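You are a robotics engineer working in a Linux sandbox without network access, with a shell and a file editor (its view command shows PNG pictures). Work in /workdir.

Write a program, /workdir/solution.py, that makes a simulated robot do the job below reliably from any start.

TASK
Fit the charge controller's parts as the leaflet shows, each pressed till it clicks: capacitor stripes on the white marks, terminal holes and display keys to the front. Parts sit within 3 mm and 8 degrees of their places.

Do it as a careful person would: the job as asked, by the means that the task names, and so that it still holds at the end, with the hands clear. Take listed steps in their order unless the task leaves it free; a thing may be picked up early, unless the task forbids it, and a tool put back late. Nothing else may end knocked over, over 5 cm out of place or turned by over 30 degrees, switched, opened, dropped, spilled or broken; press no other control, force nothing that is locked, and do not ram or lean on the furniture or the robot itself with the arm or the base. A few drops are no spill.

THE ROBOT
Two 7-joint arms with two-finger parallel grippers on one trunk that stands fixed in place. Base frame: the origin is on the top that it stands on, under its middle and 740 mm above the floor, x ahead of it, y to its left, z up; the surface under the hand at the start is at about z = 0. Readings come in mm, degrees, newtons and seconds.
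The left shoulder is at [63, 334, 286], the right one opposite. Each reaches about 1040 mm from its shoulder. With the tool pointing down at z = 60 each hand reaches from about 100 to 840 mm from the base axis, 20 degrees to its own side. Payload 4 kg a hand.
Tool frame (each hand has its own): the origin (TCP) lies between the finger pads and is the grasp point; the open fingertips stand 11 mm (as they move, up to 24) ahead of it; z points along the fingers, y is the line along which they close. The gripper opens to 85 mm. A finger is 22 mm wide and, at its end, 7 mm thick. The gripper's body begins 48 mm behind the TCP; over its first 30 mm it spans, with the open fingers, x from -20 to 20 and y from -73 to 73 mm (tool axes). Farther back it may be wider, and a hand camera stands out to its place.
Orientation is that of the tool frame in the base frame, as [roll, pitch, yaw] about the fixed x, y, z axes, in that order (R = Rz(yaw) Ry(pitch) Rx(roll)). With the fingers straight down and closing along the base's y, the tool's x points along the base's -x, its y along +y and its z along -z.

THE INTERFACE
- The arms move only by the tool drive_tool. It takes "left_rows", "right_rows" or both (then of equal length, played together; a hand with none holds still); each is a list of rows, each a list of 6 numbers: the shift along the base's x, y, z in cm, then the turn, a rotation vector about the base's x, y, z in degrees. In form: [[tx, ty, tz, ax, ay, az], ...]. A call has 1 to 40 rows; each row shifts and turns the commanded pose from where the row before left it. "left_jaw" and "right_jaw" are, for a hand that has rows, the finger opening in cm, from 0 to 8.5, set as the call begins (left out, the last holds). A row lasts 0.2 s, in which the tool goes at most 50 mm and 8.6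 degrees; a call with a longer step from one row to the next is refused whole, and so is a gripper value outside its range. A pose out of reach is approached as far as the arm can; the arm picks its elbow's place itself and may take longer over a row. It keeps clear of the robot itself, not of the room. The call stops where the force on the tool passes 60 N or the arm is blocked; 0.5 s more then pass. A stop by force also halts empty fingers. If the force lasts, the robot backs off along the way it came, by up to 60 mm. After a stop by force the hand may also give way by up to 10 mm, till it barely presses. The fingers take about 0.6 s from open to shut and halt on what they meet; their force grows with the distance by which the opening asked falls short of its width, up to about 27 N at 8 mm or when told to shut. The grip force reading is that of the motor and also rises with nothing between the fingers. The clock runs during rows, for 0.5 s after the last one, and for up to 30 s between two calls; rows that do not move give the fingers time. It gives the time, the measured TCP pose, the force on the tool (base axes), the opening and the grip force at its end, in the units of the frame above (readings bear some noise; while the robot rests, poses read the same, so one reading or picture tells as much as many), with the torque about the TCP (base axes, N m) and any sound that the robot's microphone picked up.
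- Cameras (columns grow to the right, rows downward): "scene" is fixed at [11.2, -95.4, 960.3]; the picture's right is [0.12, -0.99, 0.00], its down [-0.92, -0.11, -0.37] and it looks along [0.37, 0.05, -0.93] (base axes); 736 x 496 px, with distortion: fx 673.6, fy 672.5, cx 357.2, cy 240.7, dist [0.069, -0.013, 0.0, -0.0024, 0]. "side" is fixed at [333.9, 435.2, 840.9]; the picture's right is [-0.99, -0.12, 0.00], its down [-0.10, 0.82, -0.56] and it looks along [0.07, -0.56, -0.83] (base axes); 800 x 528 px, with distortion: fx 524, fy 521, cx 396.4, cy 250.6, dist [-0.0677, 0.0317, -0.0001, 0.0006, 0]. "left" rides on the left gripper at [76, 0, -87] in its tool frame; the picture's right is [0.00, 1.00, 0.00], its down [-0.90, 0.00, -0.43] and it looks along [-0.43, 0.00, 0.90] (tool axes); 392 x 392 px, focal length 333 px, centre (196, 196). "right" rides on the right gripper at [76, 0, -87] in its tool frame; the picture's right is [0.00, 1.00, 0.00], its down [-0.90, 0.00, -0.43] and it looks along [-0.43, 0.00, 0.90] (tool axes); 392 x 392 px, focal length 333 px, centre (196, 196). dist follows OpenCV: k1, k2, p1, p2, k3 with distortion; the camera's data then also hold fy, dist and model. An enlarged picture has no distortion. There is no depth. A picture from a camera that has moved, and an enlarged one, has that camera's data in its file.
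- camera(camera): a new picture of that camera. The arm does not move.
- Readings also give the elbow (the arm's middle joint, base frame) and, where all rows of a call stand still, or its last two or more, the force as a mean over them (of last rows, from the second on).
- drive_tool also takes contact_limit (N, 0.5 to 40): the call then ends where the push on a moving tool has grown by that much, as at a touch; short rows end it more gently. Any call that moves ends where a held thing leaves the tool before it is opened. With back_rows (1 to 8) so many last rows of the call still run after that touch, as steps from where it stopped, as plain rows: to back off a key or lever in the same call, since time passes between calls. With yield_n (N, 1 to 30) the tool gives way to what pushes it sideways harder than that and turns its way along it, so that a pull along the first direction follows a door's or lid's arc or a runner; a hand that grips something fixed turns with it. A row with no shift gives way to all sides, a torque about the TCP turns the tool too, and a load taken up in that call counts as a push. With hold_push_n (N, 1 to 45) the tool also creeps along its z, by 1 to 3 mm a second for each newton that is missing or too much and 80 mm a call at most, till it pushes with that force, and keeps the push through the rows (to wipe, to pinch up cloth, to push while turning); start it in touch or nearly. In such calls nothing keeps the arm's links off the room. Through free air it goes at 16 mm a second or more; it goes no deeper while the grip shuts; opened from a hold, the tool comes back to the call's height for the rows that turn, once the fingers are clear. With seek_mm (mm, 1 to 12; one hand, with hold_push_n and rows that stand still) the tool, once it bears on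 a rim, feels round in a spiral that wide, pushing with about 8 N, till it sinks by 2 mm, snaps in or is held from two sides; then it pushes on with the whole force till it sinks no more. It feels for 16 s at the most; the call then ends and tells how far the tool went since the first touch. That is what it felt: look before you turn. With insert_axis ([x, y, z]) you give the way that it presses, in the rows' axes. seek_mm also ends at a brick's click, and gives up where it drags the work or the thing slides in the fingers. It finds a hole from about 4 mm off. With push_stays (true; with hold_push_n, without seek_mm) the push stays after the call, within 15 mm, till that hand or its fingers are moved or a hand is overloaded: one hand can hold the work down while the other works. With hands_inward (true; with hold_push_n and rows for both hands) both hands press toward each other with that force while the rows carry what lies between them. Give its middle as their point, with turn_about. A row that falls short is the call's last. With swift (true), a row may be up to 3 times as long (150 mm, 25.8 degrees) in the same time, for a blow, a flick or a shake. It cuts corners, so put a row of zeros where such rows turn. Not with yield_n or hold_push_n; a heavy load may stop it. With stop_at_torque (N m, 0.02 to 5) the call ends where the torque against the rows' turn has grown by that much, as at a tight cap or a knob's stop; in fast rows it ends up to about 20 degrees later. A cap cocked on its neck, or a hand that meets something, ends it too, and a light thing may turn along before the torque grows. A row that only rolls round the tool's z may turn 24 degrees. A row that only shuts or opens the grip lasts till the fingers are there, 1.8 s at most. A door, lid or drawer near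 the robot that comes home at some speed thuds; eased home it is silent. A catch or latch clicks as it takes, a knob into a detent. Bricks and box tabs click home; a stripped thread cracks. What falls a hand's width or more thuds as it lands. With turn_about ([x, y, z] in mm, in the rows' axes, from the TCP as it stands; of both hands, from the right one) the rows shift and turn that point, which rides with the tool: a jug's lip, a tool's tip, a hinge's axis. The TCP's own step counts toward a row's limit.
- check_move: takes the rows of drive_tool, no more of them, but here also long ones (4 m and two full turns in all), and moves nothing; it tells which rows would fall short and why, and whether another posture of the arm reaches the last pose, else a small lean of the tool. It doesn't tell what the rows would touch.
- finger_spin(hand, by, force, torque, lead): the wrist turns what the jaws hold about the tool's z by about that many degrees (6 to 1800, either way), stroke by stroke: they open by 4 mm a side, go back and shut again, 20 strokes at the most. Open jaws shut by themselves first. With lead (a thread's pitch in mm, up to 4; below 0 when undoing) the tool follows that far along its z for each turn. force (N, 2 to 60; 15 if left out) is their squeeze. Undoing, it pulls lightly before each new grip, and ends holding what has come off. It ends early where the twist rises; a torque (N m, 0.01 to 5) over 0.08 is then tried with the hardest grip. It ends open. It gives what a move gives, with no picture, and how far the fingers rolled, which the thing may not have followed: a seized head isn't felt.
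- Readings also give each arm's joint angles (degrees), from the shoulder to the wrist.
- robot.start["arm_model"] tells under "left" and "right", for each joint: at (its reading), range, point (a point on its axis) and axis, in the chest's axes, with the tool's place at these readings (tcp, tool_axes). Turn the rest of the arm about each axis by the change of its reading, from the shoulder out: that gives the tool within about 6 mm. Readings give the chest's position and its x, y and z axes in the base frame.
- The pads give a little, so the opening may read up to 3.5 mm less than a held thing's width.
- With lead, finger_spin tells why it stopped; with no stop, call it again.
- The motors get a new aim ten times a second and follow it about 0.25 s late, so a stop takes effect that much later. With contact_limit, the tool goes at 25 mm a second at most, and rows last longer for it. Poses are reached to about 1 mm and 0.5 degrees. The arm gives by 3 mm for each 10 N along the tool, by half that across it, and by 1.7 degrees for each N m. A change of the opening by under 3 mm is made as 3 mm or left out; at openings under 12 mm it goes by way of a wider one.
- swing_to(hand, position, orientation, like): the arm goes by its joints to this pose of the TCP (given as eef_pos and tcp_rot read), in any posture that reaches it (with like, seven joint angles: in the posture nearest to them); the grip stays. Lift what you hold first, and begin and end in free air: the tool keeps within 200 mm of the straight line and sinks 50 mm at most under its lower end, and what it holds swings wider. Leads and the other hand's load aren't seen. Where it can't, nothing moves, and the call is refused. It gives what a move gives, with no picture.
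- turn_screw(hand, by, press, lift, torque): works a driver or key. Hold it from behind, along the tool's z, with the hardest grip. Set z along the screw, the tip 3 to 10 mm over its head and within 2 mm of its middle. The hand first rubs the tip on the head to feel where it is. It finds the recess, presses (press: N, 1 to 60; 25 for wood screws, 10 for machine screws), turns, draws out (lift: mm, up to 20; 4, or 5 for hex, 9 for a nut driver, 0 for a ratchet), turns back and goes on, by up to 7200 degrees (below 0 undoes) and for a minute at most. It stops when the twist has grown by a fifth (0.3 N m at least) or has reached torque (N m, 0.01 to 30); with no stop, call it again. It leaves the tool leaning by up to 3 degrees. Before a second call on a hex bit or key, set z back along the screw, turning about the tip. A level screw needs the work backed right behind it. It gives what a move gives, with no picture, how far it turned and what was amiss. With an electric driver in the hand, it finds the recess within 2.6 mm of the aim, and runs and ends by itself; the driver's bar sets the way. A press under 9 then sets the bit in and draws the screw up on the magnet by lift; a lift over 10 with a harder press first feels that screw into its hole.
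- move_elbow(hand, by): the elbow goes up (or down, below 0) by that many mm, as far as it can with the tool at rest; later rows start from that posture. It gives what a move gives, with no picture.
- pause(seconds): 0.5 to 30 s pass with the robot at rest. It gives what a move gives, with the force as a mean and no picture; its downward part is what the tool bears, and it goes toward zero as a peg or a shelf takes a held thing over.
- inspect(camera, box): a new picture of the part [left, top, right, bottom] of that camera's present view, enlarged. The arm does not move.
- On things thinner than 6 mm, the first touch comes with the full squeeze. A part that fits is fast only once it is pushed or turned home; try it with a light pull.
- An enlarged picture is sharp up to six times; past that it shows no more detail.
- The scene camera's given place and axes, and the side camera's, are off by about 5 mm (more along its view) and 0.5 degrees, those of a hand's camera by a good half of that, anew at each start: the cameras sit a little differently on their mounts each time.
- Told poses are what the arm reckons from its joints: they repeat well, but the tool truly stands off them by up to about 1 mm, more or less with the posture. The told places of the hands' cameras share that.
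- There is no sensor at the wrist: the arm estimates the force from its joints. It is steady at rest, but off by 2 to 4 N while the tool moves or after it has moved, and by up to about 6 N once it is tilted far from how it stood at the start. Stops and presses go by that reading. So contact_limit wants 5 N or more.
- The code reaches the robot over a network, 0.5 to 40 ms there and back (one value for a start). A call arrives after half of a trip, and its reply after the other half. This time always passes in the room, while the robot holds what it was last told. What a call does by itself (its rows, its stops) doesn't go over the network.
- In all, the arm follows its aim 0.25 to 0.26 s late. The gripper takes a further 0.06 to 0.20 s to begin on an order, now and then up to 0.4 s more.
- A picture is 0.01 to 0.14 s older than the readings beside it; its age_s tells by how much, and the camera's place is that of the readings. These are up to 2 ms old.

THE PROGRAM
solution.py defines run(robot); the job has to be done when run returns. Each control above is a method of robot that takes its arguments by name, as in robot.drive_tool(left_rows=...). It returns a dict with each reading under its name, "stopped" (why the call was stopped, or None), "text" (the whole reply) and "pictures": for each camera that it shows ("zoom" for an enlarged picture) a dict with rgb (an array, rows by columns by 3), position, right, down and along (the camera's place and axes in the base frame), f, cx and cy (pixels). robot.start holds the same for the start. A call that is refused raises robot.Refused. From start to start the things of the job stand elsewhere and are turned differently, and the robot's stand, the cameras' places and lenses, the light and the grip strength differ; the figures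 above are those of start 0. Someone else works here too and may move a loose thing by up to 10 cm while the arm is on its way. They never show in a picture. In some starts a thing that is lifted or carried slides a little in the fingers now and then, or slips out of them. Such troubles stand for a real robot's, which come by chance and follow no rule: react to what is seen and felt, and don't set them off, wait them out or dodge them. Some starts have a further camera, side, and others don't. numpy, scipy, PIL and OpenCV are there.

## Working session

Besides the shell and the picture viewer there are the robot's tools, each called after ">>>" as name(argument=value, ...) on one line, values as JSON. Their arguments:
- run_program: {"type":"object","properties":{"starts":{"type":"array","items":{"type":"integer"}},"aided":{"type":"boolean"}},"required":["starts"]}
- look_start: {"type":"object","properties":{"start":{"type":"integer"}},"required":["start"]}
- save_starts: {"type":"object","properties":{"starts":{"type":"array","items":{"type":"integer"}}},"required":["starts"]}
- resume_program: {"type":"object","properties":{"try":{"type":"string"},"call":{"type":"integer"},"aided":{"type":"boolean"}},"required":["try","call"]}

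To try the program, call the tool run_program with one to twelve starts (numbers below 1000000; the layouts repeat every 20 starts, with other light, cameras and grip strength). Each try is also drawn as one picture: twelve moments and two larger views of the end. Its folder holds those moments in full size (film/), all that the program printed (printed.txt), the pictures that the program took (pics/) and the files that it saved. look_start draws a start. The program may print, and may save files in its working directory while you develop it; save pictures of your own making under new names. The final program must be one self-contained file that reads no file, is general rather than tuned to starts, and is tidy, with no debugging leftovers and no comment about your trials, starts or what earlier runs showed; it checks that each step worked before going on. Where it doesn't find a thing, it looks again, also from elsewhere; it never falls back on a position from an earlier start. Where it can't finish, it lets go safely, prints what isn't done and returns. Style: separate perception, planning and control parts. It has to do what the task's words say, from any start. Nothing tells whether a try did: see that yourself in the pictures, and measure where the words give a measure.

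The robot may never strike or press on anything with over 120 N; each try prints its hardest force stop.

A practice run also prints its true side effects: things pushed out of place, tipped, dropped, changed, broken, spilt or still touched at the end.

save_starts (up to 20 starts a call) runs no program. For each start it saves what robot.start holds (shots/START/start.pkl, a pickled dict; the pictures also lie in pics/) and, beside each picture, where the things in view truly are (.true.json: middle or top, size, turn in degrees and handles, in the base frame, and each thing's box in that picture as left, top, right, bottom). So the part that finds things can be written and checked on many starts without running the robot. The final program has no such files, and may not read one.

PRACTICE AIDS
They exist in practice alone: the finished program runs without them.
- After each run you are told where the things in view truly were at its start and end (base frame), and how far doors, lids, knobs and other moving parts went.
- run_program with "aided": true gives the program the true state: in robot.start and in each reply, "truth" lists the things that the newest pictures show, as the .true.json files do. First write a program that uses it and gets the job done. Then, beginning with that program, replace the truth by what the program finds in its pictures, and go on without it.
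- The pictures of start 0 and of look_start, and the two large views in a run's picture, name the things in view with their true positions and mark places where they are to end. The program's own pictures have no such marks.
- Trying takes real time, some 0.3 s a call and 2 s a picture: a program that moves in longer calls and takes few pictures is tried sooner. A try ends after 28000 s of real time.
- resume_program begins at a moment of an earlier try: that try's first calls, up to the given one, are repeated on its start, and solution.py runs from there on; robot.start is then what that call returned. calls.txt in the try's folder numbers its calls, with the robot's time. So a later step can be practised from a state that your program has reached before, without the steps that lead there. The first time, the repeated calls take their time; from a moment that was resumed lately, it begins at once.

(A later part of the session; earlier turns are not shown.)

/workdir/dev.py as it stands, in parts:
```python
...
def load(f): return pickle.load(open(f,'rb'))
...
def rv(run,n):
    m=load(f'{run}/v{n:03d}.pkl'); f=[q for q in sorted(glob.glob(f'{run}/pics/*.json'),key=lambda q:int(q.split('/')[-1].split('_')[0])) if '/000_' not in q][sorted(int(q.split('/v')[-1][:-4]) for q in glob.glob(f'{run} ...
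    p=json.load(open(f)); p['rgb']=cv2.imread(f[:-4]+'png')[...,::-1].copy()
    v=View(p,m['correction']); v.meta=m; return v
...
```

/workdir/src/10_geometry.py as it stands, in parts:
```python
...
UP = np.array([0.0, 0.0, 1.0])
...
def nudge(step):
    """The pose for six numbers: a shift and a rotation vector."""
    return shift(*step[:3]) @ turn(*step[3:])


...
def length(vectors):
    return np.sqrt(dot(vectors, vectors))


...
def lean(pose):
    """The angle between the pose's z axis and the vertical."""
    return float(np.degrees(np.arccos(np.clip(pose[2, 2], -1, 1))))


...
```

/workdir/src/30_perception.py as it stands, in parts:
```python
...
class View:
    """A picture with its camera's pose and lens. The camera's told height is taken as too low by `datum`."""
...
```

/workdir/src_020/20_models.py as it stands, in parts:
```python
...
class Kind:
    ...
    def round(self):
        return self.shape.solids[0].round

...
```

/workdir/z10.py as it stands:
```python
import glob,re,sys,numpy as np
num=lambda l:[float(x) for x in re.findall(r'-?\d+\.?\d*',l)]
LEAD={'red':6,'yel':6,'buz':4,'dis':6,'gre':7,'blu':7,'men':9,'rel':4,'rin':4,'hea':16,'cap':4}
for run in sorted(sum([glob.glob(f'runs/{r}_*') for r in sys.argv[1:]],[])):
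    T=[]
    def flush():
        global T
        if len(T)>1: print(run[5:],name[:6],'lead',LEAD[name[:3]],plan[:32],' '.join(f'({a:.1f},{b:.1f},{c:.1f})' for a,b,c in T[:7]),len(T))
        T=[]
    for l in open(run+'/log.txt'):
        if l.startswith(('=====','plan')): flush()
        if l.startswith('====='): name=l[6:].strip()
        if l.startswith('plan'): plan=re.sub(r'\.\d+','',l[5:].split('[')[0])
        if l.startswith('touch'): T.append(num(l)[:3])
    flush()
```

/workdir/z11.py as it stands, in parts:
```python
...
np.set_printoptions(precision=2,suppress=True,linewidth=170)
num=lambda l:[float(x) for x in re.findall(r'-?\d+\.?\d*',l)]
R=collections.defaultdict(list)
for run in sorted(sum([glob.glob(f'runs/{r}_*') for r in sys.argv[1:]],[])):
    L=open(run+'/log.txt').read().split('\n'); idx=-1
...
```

```bash
cd /workdir; python z10.py 019 020 2>&1 | tail -40 | cut -c1-200
```

```text
019_start58 capaci lead 4 board left 0 0 17 30  (0.4,0.1,3.0) (-0.2,0.1,2.9) 2
019_start58 capaci lead 4 board right 0 0 17 30  (-0.3,-0.5,3.2) (0.1,0.1,0.5) 2
019_start59 yellow lead 6 board left 0 0 5 17  (-0.2,-0.1,6.4) (0.9,-0.1,6.3) (0.0,-0.0,6.5) (1.4,0.4,6.2) (0.1,-0.0,6.1) (-0.1,-0.1,6.2) (0.3,0.1,6.2) 7
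019_start60 yellow lead 6 board left 0 0 5 17  (0.9,0.2,6.1) (1.4,0.1,5.9) 2
019_start60 buzzer lead 4 board right 0 0 13 26  (-0.0,0.2,3.1) (0.3,0.0,3.2) (-0.1,0.5,3.0) (-1.5,0.8,4.1) (-0.4,0.1,3.2) (-0.1,-1.1,4.5) (-0.2,0.2,3.0) 7
019_start61 yellow lead 6 board left 15 15 5 17  (0.8,-0.1,5.7) (0.6,0.1,5.7) 2
019_start62 yellow lead 6 board left 0 0 5 17  (0.8,-0.0,5.8) (0.6,0.1,5.6) 2
019_start62 menu k lead 9 board right 0 0 16 28  (0.4,-0.2,7.7) (0.1,-0.1,3.2) 2
019_start63 menu k lead 9 board right 0 0 16 28  (0.2,-0.6,7.3) (0.2,-0.3,7.2) (-0.4,-0.6,6.7) (0.4,0.0,7.1) (0.1,-0.4,7.1) (0.4,0.3,6.8) (0.6,-0.8,7.2) 8
019_start67 yellow lead 6 board left 0 0 5 17  (0.8,0.1,5.7) (1.0,-0.1,5.6) (0.0,0.2,5.6) 3
020_start68 yellow lead 6 board left 0 0 5 17  (0.8,-0.2,7.8) (0.5,-0.1,5.9) (-0.2,-0.4,6.3) 3
020_start69 red fu lead 6 board right 70 20 19 31  (0.3,0.4,4.7) (0.5,0.7,5.0) (0.0,1.2,4.6) (0.7,-0.7,4.8) (-1.0,-0.5,4.5) 5
020_start69 red fu lead 6 board right 70 19 19 31  (-0.1,-0.2,5.0) (-0.9,-0.5,4.7) (-0.1,0.6,4.8) (0.1,-1.1,4.8) (-0.7,-0.0,4.7) (0.6,0.1,4.5) (0.0,-0.3,4.5) 7
020_start69 yellow lead 6 board left 0 0 5 17  (0.5,-0.1,6.0) (0.6,0.2,6.7) (-0.7,0.2,6.5) 3
020_start69 menu k lead 9 board right 5 5 16 28  (-0.1,-0.6,7.2) (0.1,-0.5,7.3) 2
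020_start70 red fu lead 6 board right 5 4 5 17  (-0.2,0.3,5.4) (-0.8,-0.2,5.5) (0.6,0.3,5.2) 3
020_start70 yellow lead 6 board left 5 5 5 17  (0.2,0.1,6.4) (-0.1,0.3,5.7) (0.1,0.0,5.5) 3
020_start70 green  lead 7 board left 0 0 13 25  (-1.3,-0.5,7.7) (-0.2,-0.0,2.0) 2
020_start70 blue t lead 7 board left 5 5 13 25  (-1.2,-0.3,7.0) (0.9,0.3,1.1) 2
020_start70 menu k lead 9 board right 5 5 16 28  (-0.5,-0.0,7.7) (0.7,0.2,6.5) 2
020_start70 capaci lead 4 board left 0 0 17 30  (-1.0,0.2,5.2) (-0.1,-0.1,1.7) 2
020_start71 red fu lead 6 board right 30 30 5 17  (-0.5,-0.1,8.4) (-0.2,0.1,8.3) (0.7,-0.1,8.1) (-1.6,-0.2,7.9) (-1.0,1.2,7.7) (-0.6,-0.8,8.2) (-0.0,-0.1,8.0) 11
020_start71 red fu lead 6 board right 60 29 19 31  (-0.4,0.7,5.8) (-0.1,0.7,6.4) 2
020_start72 red fu lead 6 board right 0 0 5 17  (-0.0,-0.1,5.6) (0.1,-0.0,5.6) 2
020_start72 yellow lead 6 board left 0 0 5 17  (0.7,-0.0,6.1) (0.8,0.0,6.5) (-0.7,0.2,5.8) 3
020_start73 yellow lead 6 board left 5 5 5 17  (0.2,-0.1,5.8) (0.2,-0.1,5.9) (-0.3,0.1,5.4) 3
020_start75 yellow lead 6 board left 60 30 5 17  (0.2,0.3,6.4) (0.1,0.2,6.1) (-0.7,0.2,6.5) (0.3,-0.2,6.2) (-0.1,-0.5,6.3) (0.6,-0.1,6.4) (-0.1,-0.1,6.5) 11
020_start77 yellow lead 6 left tray left 65 24 19 31  (-0.4,0.2,6.0) (-0.2,0.1,5.7) (0.6,-1.1,-0.5) 3
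020_start77 yellow lead 6 board left 0 0 5 17  (0.4,-0.3,6.3) (0.5,-0.2,6.3) (-0.3,0.2,5.8) (0.9,0.2,6.1) (0.0,0.1,6.0) (0.0,0.4,6.7) (0.4,0.0,6.3) 7
020_start77 yellow lead 6 board left 15 7 5 17  (0.7,-0.0,6.6) (0.9,-0.1,6.2) (0.3,0.2,6.1) 3
```

```bash
cd /workdir; awk '/===== yellow/,/===== buzzer/' runs/019_start59/log.txt | grep -v "^held\|^CUR\|inspect\|camera\|SWING" | cut -c1-150 | sed -n '10,75p'; echo; awk '/===== red/,/===== yellow/' runs/019_start59/log.txt | grep -v "^held\|^CUR\|inspect\|camera\|SWING" | cut -c1-150 | sed -n '10,30p'
```

```text
   #61 133.8 l [324.6, 173.5, 49.0] [-180.0, 0.1, -70.6] F[-0.4, 0.3, -1.6] op 5.3/24.4 E235.0   
   #62 134.9 l [324.0, 174.3, 125.2] [-180.0, 0.1, -70.6] F[1.0, 0.1, -0.8] op 5.3/24.6 E276.9   
   #64 138.4 l [293.9, -93.0, 83.0] [-180.0, 0.3, -90.0] F[-0.4, 0.5, -0.8] op 5.3/24.9 E105.1   
close board [ 1.17  0.6   0.35 -0.    0.   -0.16] 0.96
hand [  1.48   0.03   1.06  -0.02 -11.39   0.01] 0.89
   #67 139.9 l [294.6, -97.5, 73.6] [-179.9, 11.7, -90.2] F[1.1, 1.0, 1.0] op 5.3/24.8 E57.9   
   #68 141.3 l [294.8, -97.4, 71.8] [-180.0, 11.7, -90.2] F[1.3, 0.8, 1.2] op 5.3/24.8 E57.0 {'contact_limit': 6} stopped in row 4 (left hand): the fo
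touch [-0.22 -0.13  6.41  0.02  0.11 -0.05]
   #69 142.6 l [294.9, -97.6, 71.7] [-179.9, 11.9, -90.1] F[-0.2, 3.3, 11.1] op 5.3/24.6 E56.2 {'hold_push_n': 10}  
rim 6.32
   #70 143.9 l [294.9, -97.7, 71.7] [-179.9, 12.0, -90.1] F[-0.8, 4.4, 15.0] op 5.3/24.6 E56.2 {'hold_push_n': 15}  
rim 6.33
   #71 145.2 l [294.8, -96.9, 73.4] [179.9, 11.3, -90.2] F[0.9, 0.9, 0.5] op 5.3/24.6 E60.1   
close board [-0.12  0.04 -0.04  0.    0.   -0.01] 0.95
hand [ 0.   -0.    0.07  0.    0.   -0.  ] 0.64
   #74 146.6 l [294.7, -97.7, 74.6] [179.9, 11.3, -90.2] F[1.2, 1.0, 0.2] op 5.3/24.1 E59.8   
   #75 148.0 l [294.8, -98.3, 71.5] [179.9, 11.3, -90.2] F[0.9, 0.4, 1.0] op 5.3/24.3 E58.1 {'contact_limit': 6} stopped in row 4 (left hand): the for
touch [ 0.95 -0.1   6.28 -0.08 -0.29 -0.02]
   #76 149.3 l [294.8, -98.6, 71.3] [179.9, 11.7, -90.1] F[-0.6, 2.7, 10.5] op 5.3/24.0 E57.0 {'hold_push_n': 10}  
rim 6.11
   #77 150.6 l [294.9, -98.6, 71.3] [179.9, 11.7, -90.1] F[-1.5, 2.7, 15.8] op 5.3/24.0 E57.0 {'hold_push_n': 15}  
rim 6.11
   #78 151.9 l [295.3, -96.3, 73.4] [179.9, 11.4, -90.1] F[0.6, -0.1, 0.3] op 5.3/25.0 E60.1   
close board [ 0.04 -0.35 -0.06  0.    0.01  0.  ] 0.96
hand [ 0.   -0.    0.01 -0.    0.   -0.  ] 0.86
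   #81 153.3 l [294.1, -97.1, 74.3] [179.9, 11.4, -90.1] F[1.1, 0.2, 0.2] op 5.3/24.0 E60.1   
   #82 154.7 l [294.7, -97.4, 71.7] [179.9, 11.4, -90.1] F[0.3, 0.4, 0.3] op 5.3/23.9 E58.9 {'contact_limit': 6} stopped in row 5 (left hand): the for
touch [ 0.01 -0.01  6.51 -0.08 -0.2   0.08]
   #83 156.0 l [294.8, -97.5, 71.6] [179.9, 11.7, -90.1] F[-1.0, 2.9, 10.2] op 5.3/24.1 E57.9 {'hold_push_n': 10}  
rim 6.43
   #84 157.3 l [294.7, -97.7, 71.6] [-179.9, 11.7, -90.0] F[-0.5, 3.6, 15.6] op 5.3/24.6 E56.9 {'hold_push_n': 15}  
rim 6.43
   #85 158.7 l [294.0, -96.5, 73.6] [179.9, 11.4, -90.6] F[0.3, 0.1, -0.3] op 5.3/24.5 E59.9   
close board [-0.17  0.37  0.03  0.    0.   -0.01] 0.96
hand [ 0.    0.    0.01 -0.    0.    0.  ] 0.86
   #88 160.0 l [295.5, -98.4, 73.6] [-180.0, 11.7, -90.1] F[-0.6, 0.9, 0.0] op 5.3/25.3 E58.0   
   #89 161.4 l [295.4, -98.8, 71.4] [-180.0, 11.7, -90.1] F[-0.5, 0.9, 0.6] op 5.3/25.0 E57.3 {'contact_limit': 6} stopped in row 4 (left hand): the f
touch [1.44 0.42 6.16 0.02 0.1  0.06]
   #90 162.7 l [295.4, -99.0, 71.3] [180.0, 11.9, -90.1] F[-2.0, 3.7, 10.6] op 5.3/25.0 E56.2 {'hold_push_n': 10}  
rim 6.08
   #91 164.0 l [295.5, -99.1, 71.2] [180.0, 12.1, -90.1] F[-2.6, 5.1, 16.4] op 5.3/25.0 E55.0 {'hold_push_n': 15}  
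rim 5.99
   #92 165.6 l [294.5, -96.8, 73.6] [-179.9, 11.2, -90.0] F[-0.1, 1.0, -0.4] op 5.3/24.4 E60.9   
close board [ 0.14 -0.1   0.21 -0.    0.   -0.02] 0.96
hand [ 0. -0.  0. -0.  0. -0.] 0.85
   #95 166.9 l [294.5, -97.1, 74.0] [-179.9, 11.2, -90.0] F[0.0, 1.1, 0.3] op 5.3/24.8 E60.9   
   #96 168.3 l [294.8, -97.4, 71.6] [-179.9, 11.2, -90.0] F[-0.3, 1.3, 1.8] op 5.3/24.2 E60.1 {'contact_limit': 6} stopped in row 5 (left hand): the f
touch [ 0.07 -0.03  6.13  0.12 -0.4   0.16]
   #97 169.6 l [294.7, -97.7, 71.5] [-179.8, 11.7, -90.4] F[-1.0, 2.9, 9.8] op 5.3/24.9 E58.0 {'hold_push_n': 10}  
rim 6.06
   #98 170.9 l [294.7, -97.8, 71.4] [-179.8, 11.8, -90.4] F[-1.7, 4.5, 15.5] op 5.3/24.4 E58.0 {'hold_push_n': 15}  
rim 5.97
   #99 172.5 l [295.0, -97.4, 73.7] [-180.0, 11.5, -89.9] F[0.1, 1.0, -1.2] op 5.3/24.2 E59.9   
close board [-0.02 -0.09 -0.07 -0.    0.   -0.01] 0.96
hand [ 0.   -0.    0.01 -0.    0.   -0.  ] 0.85
   #102 173.8 l [295.4, -97.7, 74.0] [179.7, 11.6, -90.4] F[0.2, 0.6, -1.8] op 5.3/24.5 E59.9   
   #103 175.2 l [295.0, -97.4, 71.5] [179.7, 11.6, -90.4] F[0.6, 0.5, -1.5] op 5.3/24.4 E58.9 {'contact_limit': 6} stopped in row 4 (left hand): the f
touch [-0.08 -0.06  6.16 -0.28 -0.01 -0.15]
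   #104 176.5 l [295.0, -97.7, 71.4] [179.7, 11.9, -90.3] F[-1.3, 3.8, 10.6] op 5.3/24.6 E57.9 {'hold_push_n': 10}  
rim 6.09
   #105 177.8 l [295.1, -97.8, 71.4] [179.7, 12.0, -90.3] F[-2.1, 5.3, 16.0] op 5.3/24.3 E57.0 {'hold_push_n': 15}  
rim 6.09
   #106 179.2 l [295.3, -96.8, 72.4] [-180.0, 11.3, -90.3] F[0.3, 0.6, -2.2] op 5.3/24.8 E60.9   
close board [ 0.23  0.19 -0.12  0.    0.    0.01] 0.96
hand [ 0.   -0.    0.01 -0.    0.   -0.  ] 0.86
   #109 180.5 l [294.9, -97.5, 73.8] [-180.0, 11.3, -90.3] F[0.2, 0.7, -2.2] op 5.3/24.7 E61.1   

   #39 98.4 r [338.9, -289.5, 126.6] [-179.9, 0.2, 63.5] F[-0.1, 1.4, 0.3] op 5.3/24.6 E-323.8   
   #41 102.2 r [294.7, -65.7, 84.7] [-179.9, 0.3, 89.8] F[-0.3, -0.6, 1.0] op 5.3/24.7 E-193.9   
close board [-0.15 -0.07 -0.16  0.    0.    0.03] 0.98
hand [ 0.   -0.01  0.31  0.    0.    0.  ] 0.80
   #44 103.8 r [294.9, -65.4, 76.2] [-179.9, 0.3, 89.8] F[0.7, 0.6, -0.1] op 5.3/24.6 E-188.0   
   #45 105.2 r [295.2, -65.1, 74.2] [-179.9, 0.3, 89.8] F[0.5, 0.8, 2.6] op 5.3/24.8 E-187.0 {'contact_limit': 6} stopped in row 5 (right hand): the f
touch [-0.53  0.38  6.17 -0.06 -0.13 -0.21]
   #46 106.5 r [294.9, -64.9, 73.2] [-179.9, 0.1, 89.8] F[-0.2, 0.7, 8.9] op 5.3/24.9 E-187.0 {'hold_push_n': 10}  
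rim 5.17
   #47 107.8 r [294.8, -64.9, 71.1] [-179.9, 0.1, 89.8] F[-1.5, -0.6, 13.2] op 5.3/23.9 E-185.0 {'hold_push_n': 15}  
rim 3.07
   #48 109.2 r [295.1, -64.9, 68.1] [-179.9, 0.1, 89.8] F[-1.4, 0.3, 10.5] op 5.3/24.6 E-182.9 {'hold_push_n': 15}  {'heard': 'snap'}
push 15 0.07 True
   #49 110.9 r [295.1, -64.9, 68.1] [-179.9, 0.3, 89.8] F[-0.7, 0.5, -0.1] op 9.9/0.2 E-182.9 {'right_jaw': 1.03}  
   #50 112.0 r [294.6, -65.3, 89.2] [-179.9, 0.2, 89.8] F[0.1, 0.4, 0.2] op 9.9/0.1 E-197.8   
===== yellow fuse
```

```bash
cd /workdir; awk '/===== yellow/,/===== buzzer/' runs/019_start59/log.txt | grep -v "^CUR\|inspect\|camera\|SWING" | cut -c1-150 | (head -14; echo ...; tail -14); cat w2.py; python w2.py runs/019_start59 yellow 59 66 73
```

```text
===== yellow fuse
   #51 113.3 r [294.3, -65.9, 126.3] [-179.9, 0.2, 89.8] F[-0.5, -1.1, -0.8] op 9.9/0.0 E-222.1   
plan board left 0.00 0.04 5.00 17.00 [293.79 -93.82  39.21]
   #55 125.9 l [324.9, 174.8, 125.6] [-180.0, 0.1, -70.6] F[0.2, 0.9, -1.2] op 17.1/0.0 E275.1 {'left_jaw': 1.700002349255244}  
above [ 1.23 -0.69  0.02  0.   -0.   -0.07] 1.00
   #57 128.9 l [323.9, 173.7, 74.6] [-180.0, 0.1, -70.6] F[0.5, 0.5, -1.2] op 17.1/0.0 E248.8 {'contact_limit': 15}  
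   #58 131.2 l [324.7, 173.3, 39.0] [-180.0, 0.1, -70.6] F[0.3, -0.7, -1.3] op 17.1/0.1 E229.1 {'contact_limit': 8}  
at [-0.08  0.04 -0.21  0.   -0.    0.04] 0.94
   #60 132.7 l [324.8, 173.3, 39.1] [-180.0, 0.1, -70.6] F[0.6, -0.6, -1.2] op 5.3/24.9 E229.1 {'left_jaw': 0.0}  
   #61 133.8 l [324.6, 173.5, 49.0] [-180.0, 0.1, -70.6] F[-0.4, 0.3, -1.6] op 5.3/24.4 E235.0   
   #62 134.9 l [324.0, 174.3, 125.2] [-180.0, 0.1, -70.6] F[1.0, 0.1, -0.8] op 5.3/24.6 E276.9   
   #64 138.4 l [293.9, -93.0, 83.0] [-180.0, 0.3, -90.0] F[-0.4, 0.5, -0.8] op 5.3/24.9 E105.1   
close board [ 1.17  0.6   0.35 -0.    0.   -0.16] 0.96
held 0.62 0.62 0.89 [  1.48   0.03   1.06  -0.02 -11.39   0.01]
...
   #161 294.7 l [294.8, -94.6, 81.9] [179.9, -6.7, -90.2] F[0.9, 1.0, -2.3] op 5.3/24.5 E125.0   
close board [ 0.5  -0.17 -0.43 -0.    0.   -0.01] 0.96
held 0.73 0.86 0.51 [-0.84  0.14  0.46 -0.19 11.91 -0.04]
hand [ 0.    0.    0.56 -0.   -0.   -0.  ] 0.86
   #164 296.2 l [295.1, -95.4, 73.4] [180.0, -6.7, -90.2] F[0.2, 1.3, -1.8] op 5.3/24.6 E120.0   
   #165 297.8 l [294.8, -96.2, 70.7] [180.0, -6.7, -90.2] F[0.0, 1.4, 0.0] op 5.3/24.3 E117.9 {'contact_limit': 6} stopped in row 5 (left hand): the f
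touch [-0.77  0.2   5.99 -0.    0.07 -0.01]
   #166 299.1 l [295.1, -96.3, 68.3] [180.0, -6.8, -90.2] F[-1.2, 1.4, 8.6] op 5.3/25.0 E118.1 {'hold_push_n': 10}  
rim 3.59
   #167 300.4 l [295.1, -96.0, 65.2] [180.0, -6.7, -90.2] F[-1.9, 2.1, 11.9] op 5.3/24.6 E115.0 {'hold_push_n': 15}  {'heard': 'snap'}
push 15 0.49 True
   #168 302.1 l [295.0, -96.0, 65.1] [179.9, -6.6, -90.2] F[0.0, 0.3, -1.3] op 9.9/0.0 E115.0 {'left_jaw': 1.03}  
   #169 303.3 l [295.4, -95.2, 83.6] [-180.0, -6.6, -90.2] F[0.1, 1.2, -1.9] op 9.9/0.1 E126.1   
===== buzzer
exec(open('dev.py').read())
run=sys.argv[1]; name=sys.argv[2]; ims=[]
for n in map(int,sys.argv[3:]):
    v=rv(run,n); t=v.meta['truth']
    if isinstance(t,dict): t=sum([x for x in t.values() if isinstance(x,list)],[])
    print(n,v.tool[:3,3],[{k:e[k] for k in e if k not in('name','box','size')} for e in t if name in e['name'] and length(np.array(e['centre'])-v.tool[:3,3])<60])
    ims.append(cv2.resize(np.clip(v.rgb*1.2,0,255),(520,520),interpolation=cv2.INTER_CUBIC))
save('pics/a.png',grid(ims,3))
59 [323.73 171.8   38.45] [{'centre': [325.0, 174.0, 15.0], 'yaw': -70.0, 'tilt': 0, 'foot_top_z': [6.0, 25.0]}]
66 [293.31 -94.61  82.42] [{'centre': [294.0, -92.0, 59.0], 'yaw': -90.0, 'tilt': 0, 'foot_top_z': [49.0, 68.0]}]
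73 [294.37 -98.4   73.01] [{'centre': [295.0, -91.0, 50.0], 'yaw': -90.0, 'tilt': 11, 'foot_top_z': [39.0, 61.0]}]
```

View /workdir/pics/a.png

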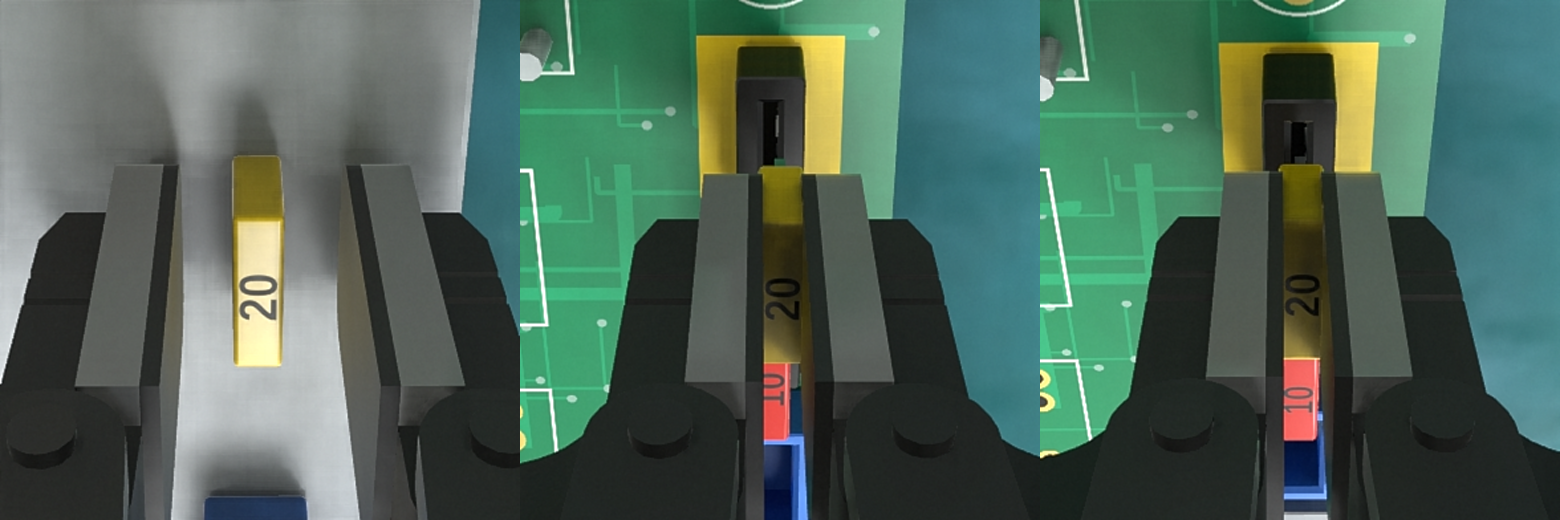

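```bash
cd /workdir; cat > a3.py <<'EOF'
exec(open('dev.py').read())
import re
num=lambda l:[float(x) for x in re.findall(r'-?\d+\.?\d*',l)]
rows=[]
for run in sorted(sum([glob.glob(f'runs/{r}_*') for r in('016','017','018','019','020')],[])):
    k=0
    for l in open(run+'/log.txt'):
        if l.startswith('====='): name=l[6:].strip()
        if l.startswith('plan'): k=0; plan=l[5:].split('[')[0]
        if 'inspect' in l: n=int(num(l)[0])
        if l.startswith('held'): H=num(l)
        if l.startswith('hand'):
            h=num(l); m=load(f'{run}/v{n:03d}.pkl'); t=m['truth']; k+=1
            if isinstance(t,dict): t=sum([x for x in t.values() if isinstance(x,list)],[])
            if not t or m['held'] is None: continue
            p=m['picture']; T=View(dict(p,rgb=np.zeros((2,2,3)))).tool; E=T@m['held']
            c=[e for e in t if name[:6] in e['name'] and length(np.array(e['centre'])-E[:3,3])<28]
            if not c: continue
            e=min(c,key=lambda e:length(np.array(e['centre'])-E[:3,3]-6*UP)); F=E@nudge(h[:6])
            rows.append((run,n,name,k,lean(E),lean(F),e['tilt']))
            if (abs(h[4])>5 or abs(lean(F)-e['tilt'])>4) : print(run[5:],n,name[:8],k,f'exp {lean(E):.0f} fit {lean(F):.0f} true {e["tilt"]}',H[:-6],np.round(H[-6:],0)[[0,2,4]],re.sub(r'\.\d+','',plan))
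print(len(rows))
EOF
python a3.py > a3.txt; wc -l a3.txt; awk '{k=$1" "$3; if(c[k]++<3) print}' a3.txt | cut -c1-150 | head -70
```

```text
4 a3.txt
017_start52 212 relay 1 exp 0 fit 5 true 0 [0.71, 0.7, 0.83] [-1.  0.  5.] board left 0 0 12 24 
017_start56 213 relay 1 exp 0 fit 4 true 0 [0.77, 0.77, 0.94] [-1.  0.  4.] board left 5 4 12 24 
017_start56 235 relay 1 exp 0 fit 4 true 0 [0.75, 0.78, 0.96] [-0.  1.  4.] board left 0 0 12 24 
017_start57 219 relay 1 exp 0 fit 5 true 0 [0.59, 0.59, 0.85] [-1.  0.  5.] board left 0 0 12 24 Traceback (most recent call last):
  File "/workdir/a3.py", line 7, in <module>
    for l in open(run+'/log.txt'):
             ~~~~^^^^^^^^^^^^^^^^
FileNotFoundError: [Errno 2] No such file or directory: 'runs/018_start52/log.txt'
```

```bash
cd /workdir; sed -i "s/('016','017','018','019','020')/('016','017','019','020')/" a3.py; python a3.py > a3.txt; wc -l a3.txt; awk '{k=$1" "$3; if(c[k]++<3) print}' a3.txt | cut -c1-150 | head -70
```

```text
23 a3.txt
017_start52 212 relay 1 exp 0 fit 5 true 0 [0.71, 0.7, 0.83] [-1.  0.  5.] board left 0 0 12 24 
017_start56 213 relay 1 exp 0 fit 4 true 0 [0.77, 0.77, 0.94] [-1.  0.  4.] board left 5 4 12 24 
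017_start56 235 relay 1 exp 0 fit 4 true 0 [0.75, 0.78, 0.96] [-0.  1.  4.] board left 0 0 12 24 
017_start57 219 relay 1 exp 0 fit 5 true 0 [0.59, 0.59, 0.85] [-1.  0.  5.] board left 0 0 12 24 
019_start59 66 yellow f 1 exp 0 fit 11 true 0 [0.62, 0.62, 0.89] [  1.   1. -11.] board left 0 0 5 17 
019_start59 73 yellow f 2 exp 0 fit 0 true 11 [0.64, 0.63, 0.83] [ 1.  1. -1.] board left 0 0 5 17 
019_start59 80 yellow f 3 exp 0 fit 0 true 11 [0.86, 0.87, 0.84] [ 1.  1. -1.] board left 0 0 5 17 
019_start63 241 menu kno 8 exp 0 fit 7 true 9 [0.7, 0.7, 0.92] [-1.  1.  7.] board right 0 0 16 28 
020_start69 291 red fuse 4 exp 0 fit 0 true 5 [0.47, 0.46, 0.67, 0.78] [0. 0. 0.] board right 70 20 19 31 
020_start69 298 red fuse 5 exp 0 fit 0 true 5 [0.47, 0.52, 0.71, 0.82] [0. 1. 0.] board right 70 20 19 31 
020_start71 93 red fuse 8 exp 0 fit 0 true 8 [0.76, 0.74, 0.75, 0.79] [ 3. -0. -4.] board right 30 30 5 17 
020_start71 100 red fuse 9 exp 0 fit 0 true 8 [0.78, 0.78, 0.78, 0.83] [ 3. -1. -4.] board right 30 30 5 17 
020_start71 107 red fuse 10 exp 0 fit 0 true 8 [0.75, 0.75, 0.76, 0.78] [ 3. -1. -5.] board right 30 30 5 17 
020_start77 139 yellow f 1 exp 0 fit 0 true 90 [0.12, 0.2, 0.28, 0.22] [-0. -2.  0.] left tray left 65 24 19 31 
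020_start77 379 yellow f 6 exp 0 fit 11 true 2 [0.69, 0.69, 0.69, 0.81] [  2.   2. -11.] board left 0 0 5 17 
020_start77 386 yellow f 7 exp 0 fit 0 true 13 [0.76, 0.75, 0.86, 0.86] [ 1.  1. -2.] board left 0 0 5 17 
515
```

```bash
cd /workdir; cat z4.py; python z4.py 019 020 | cut -c1-140 | tail -60
```

```text
from dev import *
import re
rows=[]
for r in sys.argv[1:]:
  for run in sorted(glob.glob(f'runs/{r}_*')):
    name=None; last=None; seen=set()
    for l in open(run+'/log.txt'):
        if l.startswith('====='): name=l[6:].strip()
        m=re.match(r'\s+#(\d+) inspect',l)
        if m: last=int(m.group(1))
        if l.startswith('loose'):
            v=[float(x) for x in re.findall(r'-?\d+\.?\d*',l)]
            if len(v)<10: continue
            key=(name,tuple(np.round(np.array(v[:3])/6)))
            if key in seen: continue
            seen.add(key)
            T=load(f'{run}/v{last:03d}.pkl')['truth'] or []
            d=min([length(np.array(t['centre'])-v[:3]) for t in T if t['name']==name]+[99])
            rows.append((run[5:],name[:6],d,*v))
for good in (1,0):
    R=[r for r in rows if (r[2]<7)==good]; print('TRUE' if good else 'FALSE',len(R))
    for r in sorted(R,key=lambda r:r[8] if good else -r[8])[:14 if good else 16]: print(r[0],r[1],f'd{r[2]:.0f}',np.round(r[3:6]),f'lean{r[6]:.0f}',np.array(r[8:]))
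TRUE 53
020_start69 ring c d3 [ 344. -202.    4.] lean94 [0.51 0.94 0.79 0.46 0.04]
020_start69 displa d4 [ 359. -251.   25.] lean91 [0.6  0.88 0.72 0.51 0.27]
020_start77 yellow d3 [398. 172.  14.] lean93 [0.6  0.96 0.78 0.58 0.2 ]
020_start70 capaci d1 [327.  91.   9.] lean90 [0.62 1.   0.85 0.72 0.11]
020_start68 grey t d3 [367. -79.  44.] lean25 [0.65 0.97 0.67 0.87 0.13]
020_start69 displa d4 [155.  63.  13.] lean97 [0.66 1.   0.74 0.58 0.1 ]
020_start69 red fu d3 [ 123. -113.    3.] lean90 [0.68 1.   0.83 0.57 0.02]
020_start72 heat s d1 [420. -20.  12.] lean90 [0.68 0.92 0.36 0.78 0.08]
020_start70 capaci d3 [ 189. -147.    8.] lean90 [0.69 1.   0.93 0.72 0.09]
020_start77 yellow d3 [357. 185.  15.] lean92 [0.69 1.   0.93 0.73 0.16]
020_start69 red fu d4 [263. -50.   2.] lean91 [0.7  0.84 0.91 0.62 0.02]
020_start69 red fu d4 [ 122. -148.    3.] lean90 [0.7  1.   0.83 0.56 0.02]
020_start69 relay d2 [325. -17.  36.] lean90 [0.71 0.93 0.79 0.63 0.02]
020_start72 heat s d2 [ 431. -171.   12.] lean180 [0.71 1.   0.64 0.56 0.12]
FALSE 133
020_start76 red fu d99 [288. -58.  21.] lean39 [0.82 0.05 0.   0.   0.  ]
020_start76 red fu d99 [290. -57.  21.] lean44 [0.75 0.03 0.   0.   0.  ]
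020_start71 red fu d99 [303. -64.  27.] lean44 [ 0.71  0.46 -0.02  0.53  0.27]
020_start71 red fu d99 [ 536. -201.   26.] lean28 [0.7  1.   0.12 0.14 0.03]
020_start76 red fu d99 [298. -65.  24.] lean33 [ 0.7   0.06 -0.03  0.1   0.07]
020_start71 red fu d99 [ 536. -201.   27.] lean28 [0.68 1.   0.11 0.15 0.03]
020_start71 red fu d99 [303. -64.  27.] lean47 [ 0.67  0.5  -0.06  0.49  0.31]
020_start71 red fu d99 [ 536. -201.   28.] lean29 [0.66 1.   0.08 0.14 0.03]
020_start74 red fu d70 [303. -69.  26.] lean139 [0.64 0.53 0.18 0.42 0.43]
020_start76 red fu d99 [289. -69.  21.] lean86 [ 0.64  0.04 -0.02  0.54  0.54]
020_start76 red fu d99 [303. -65.  27.] lean133 [0.6  0.57 0.12 0.4  0.26]
020_start76 red fu d99 [294. -68.  24.] lean53 [0.6  0.07 0.04 0.1  0.08]
020_start76 red fu d99 [297. -59.  25.] lean37 [0.58 0.1  0.12 0.12 0.06]
020_start71 red fu d99 [303. -62.  29.] lean129 [ 0.57  0.66 -0.02  0.41  0.3 ]
020_start76 red fu d99 [288. -58.  17.] lean142 [0.57 0.01 0.   0.   0.  ]
020_start76 red fu d99 [303. -65.  33.] lean142 [0.56 0.87 0.09 0.36 0.3 ]
```

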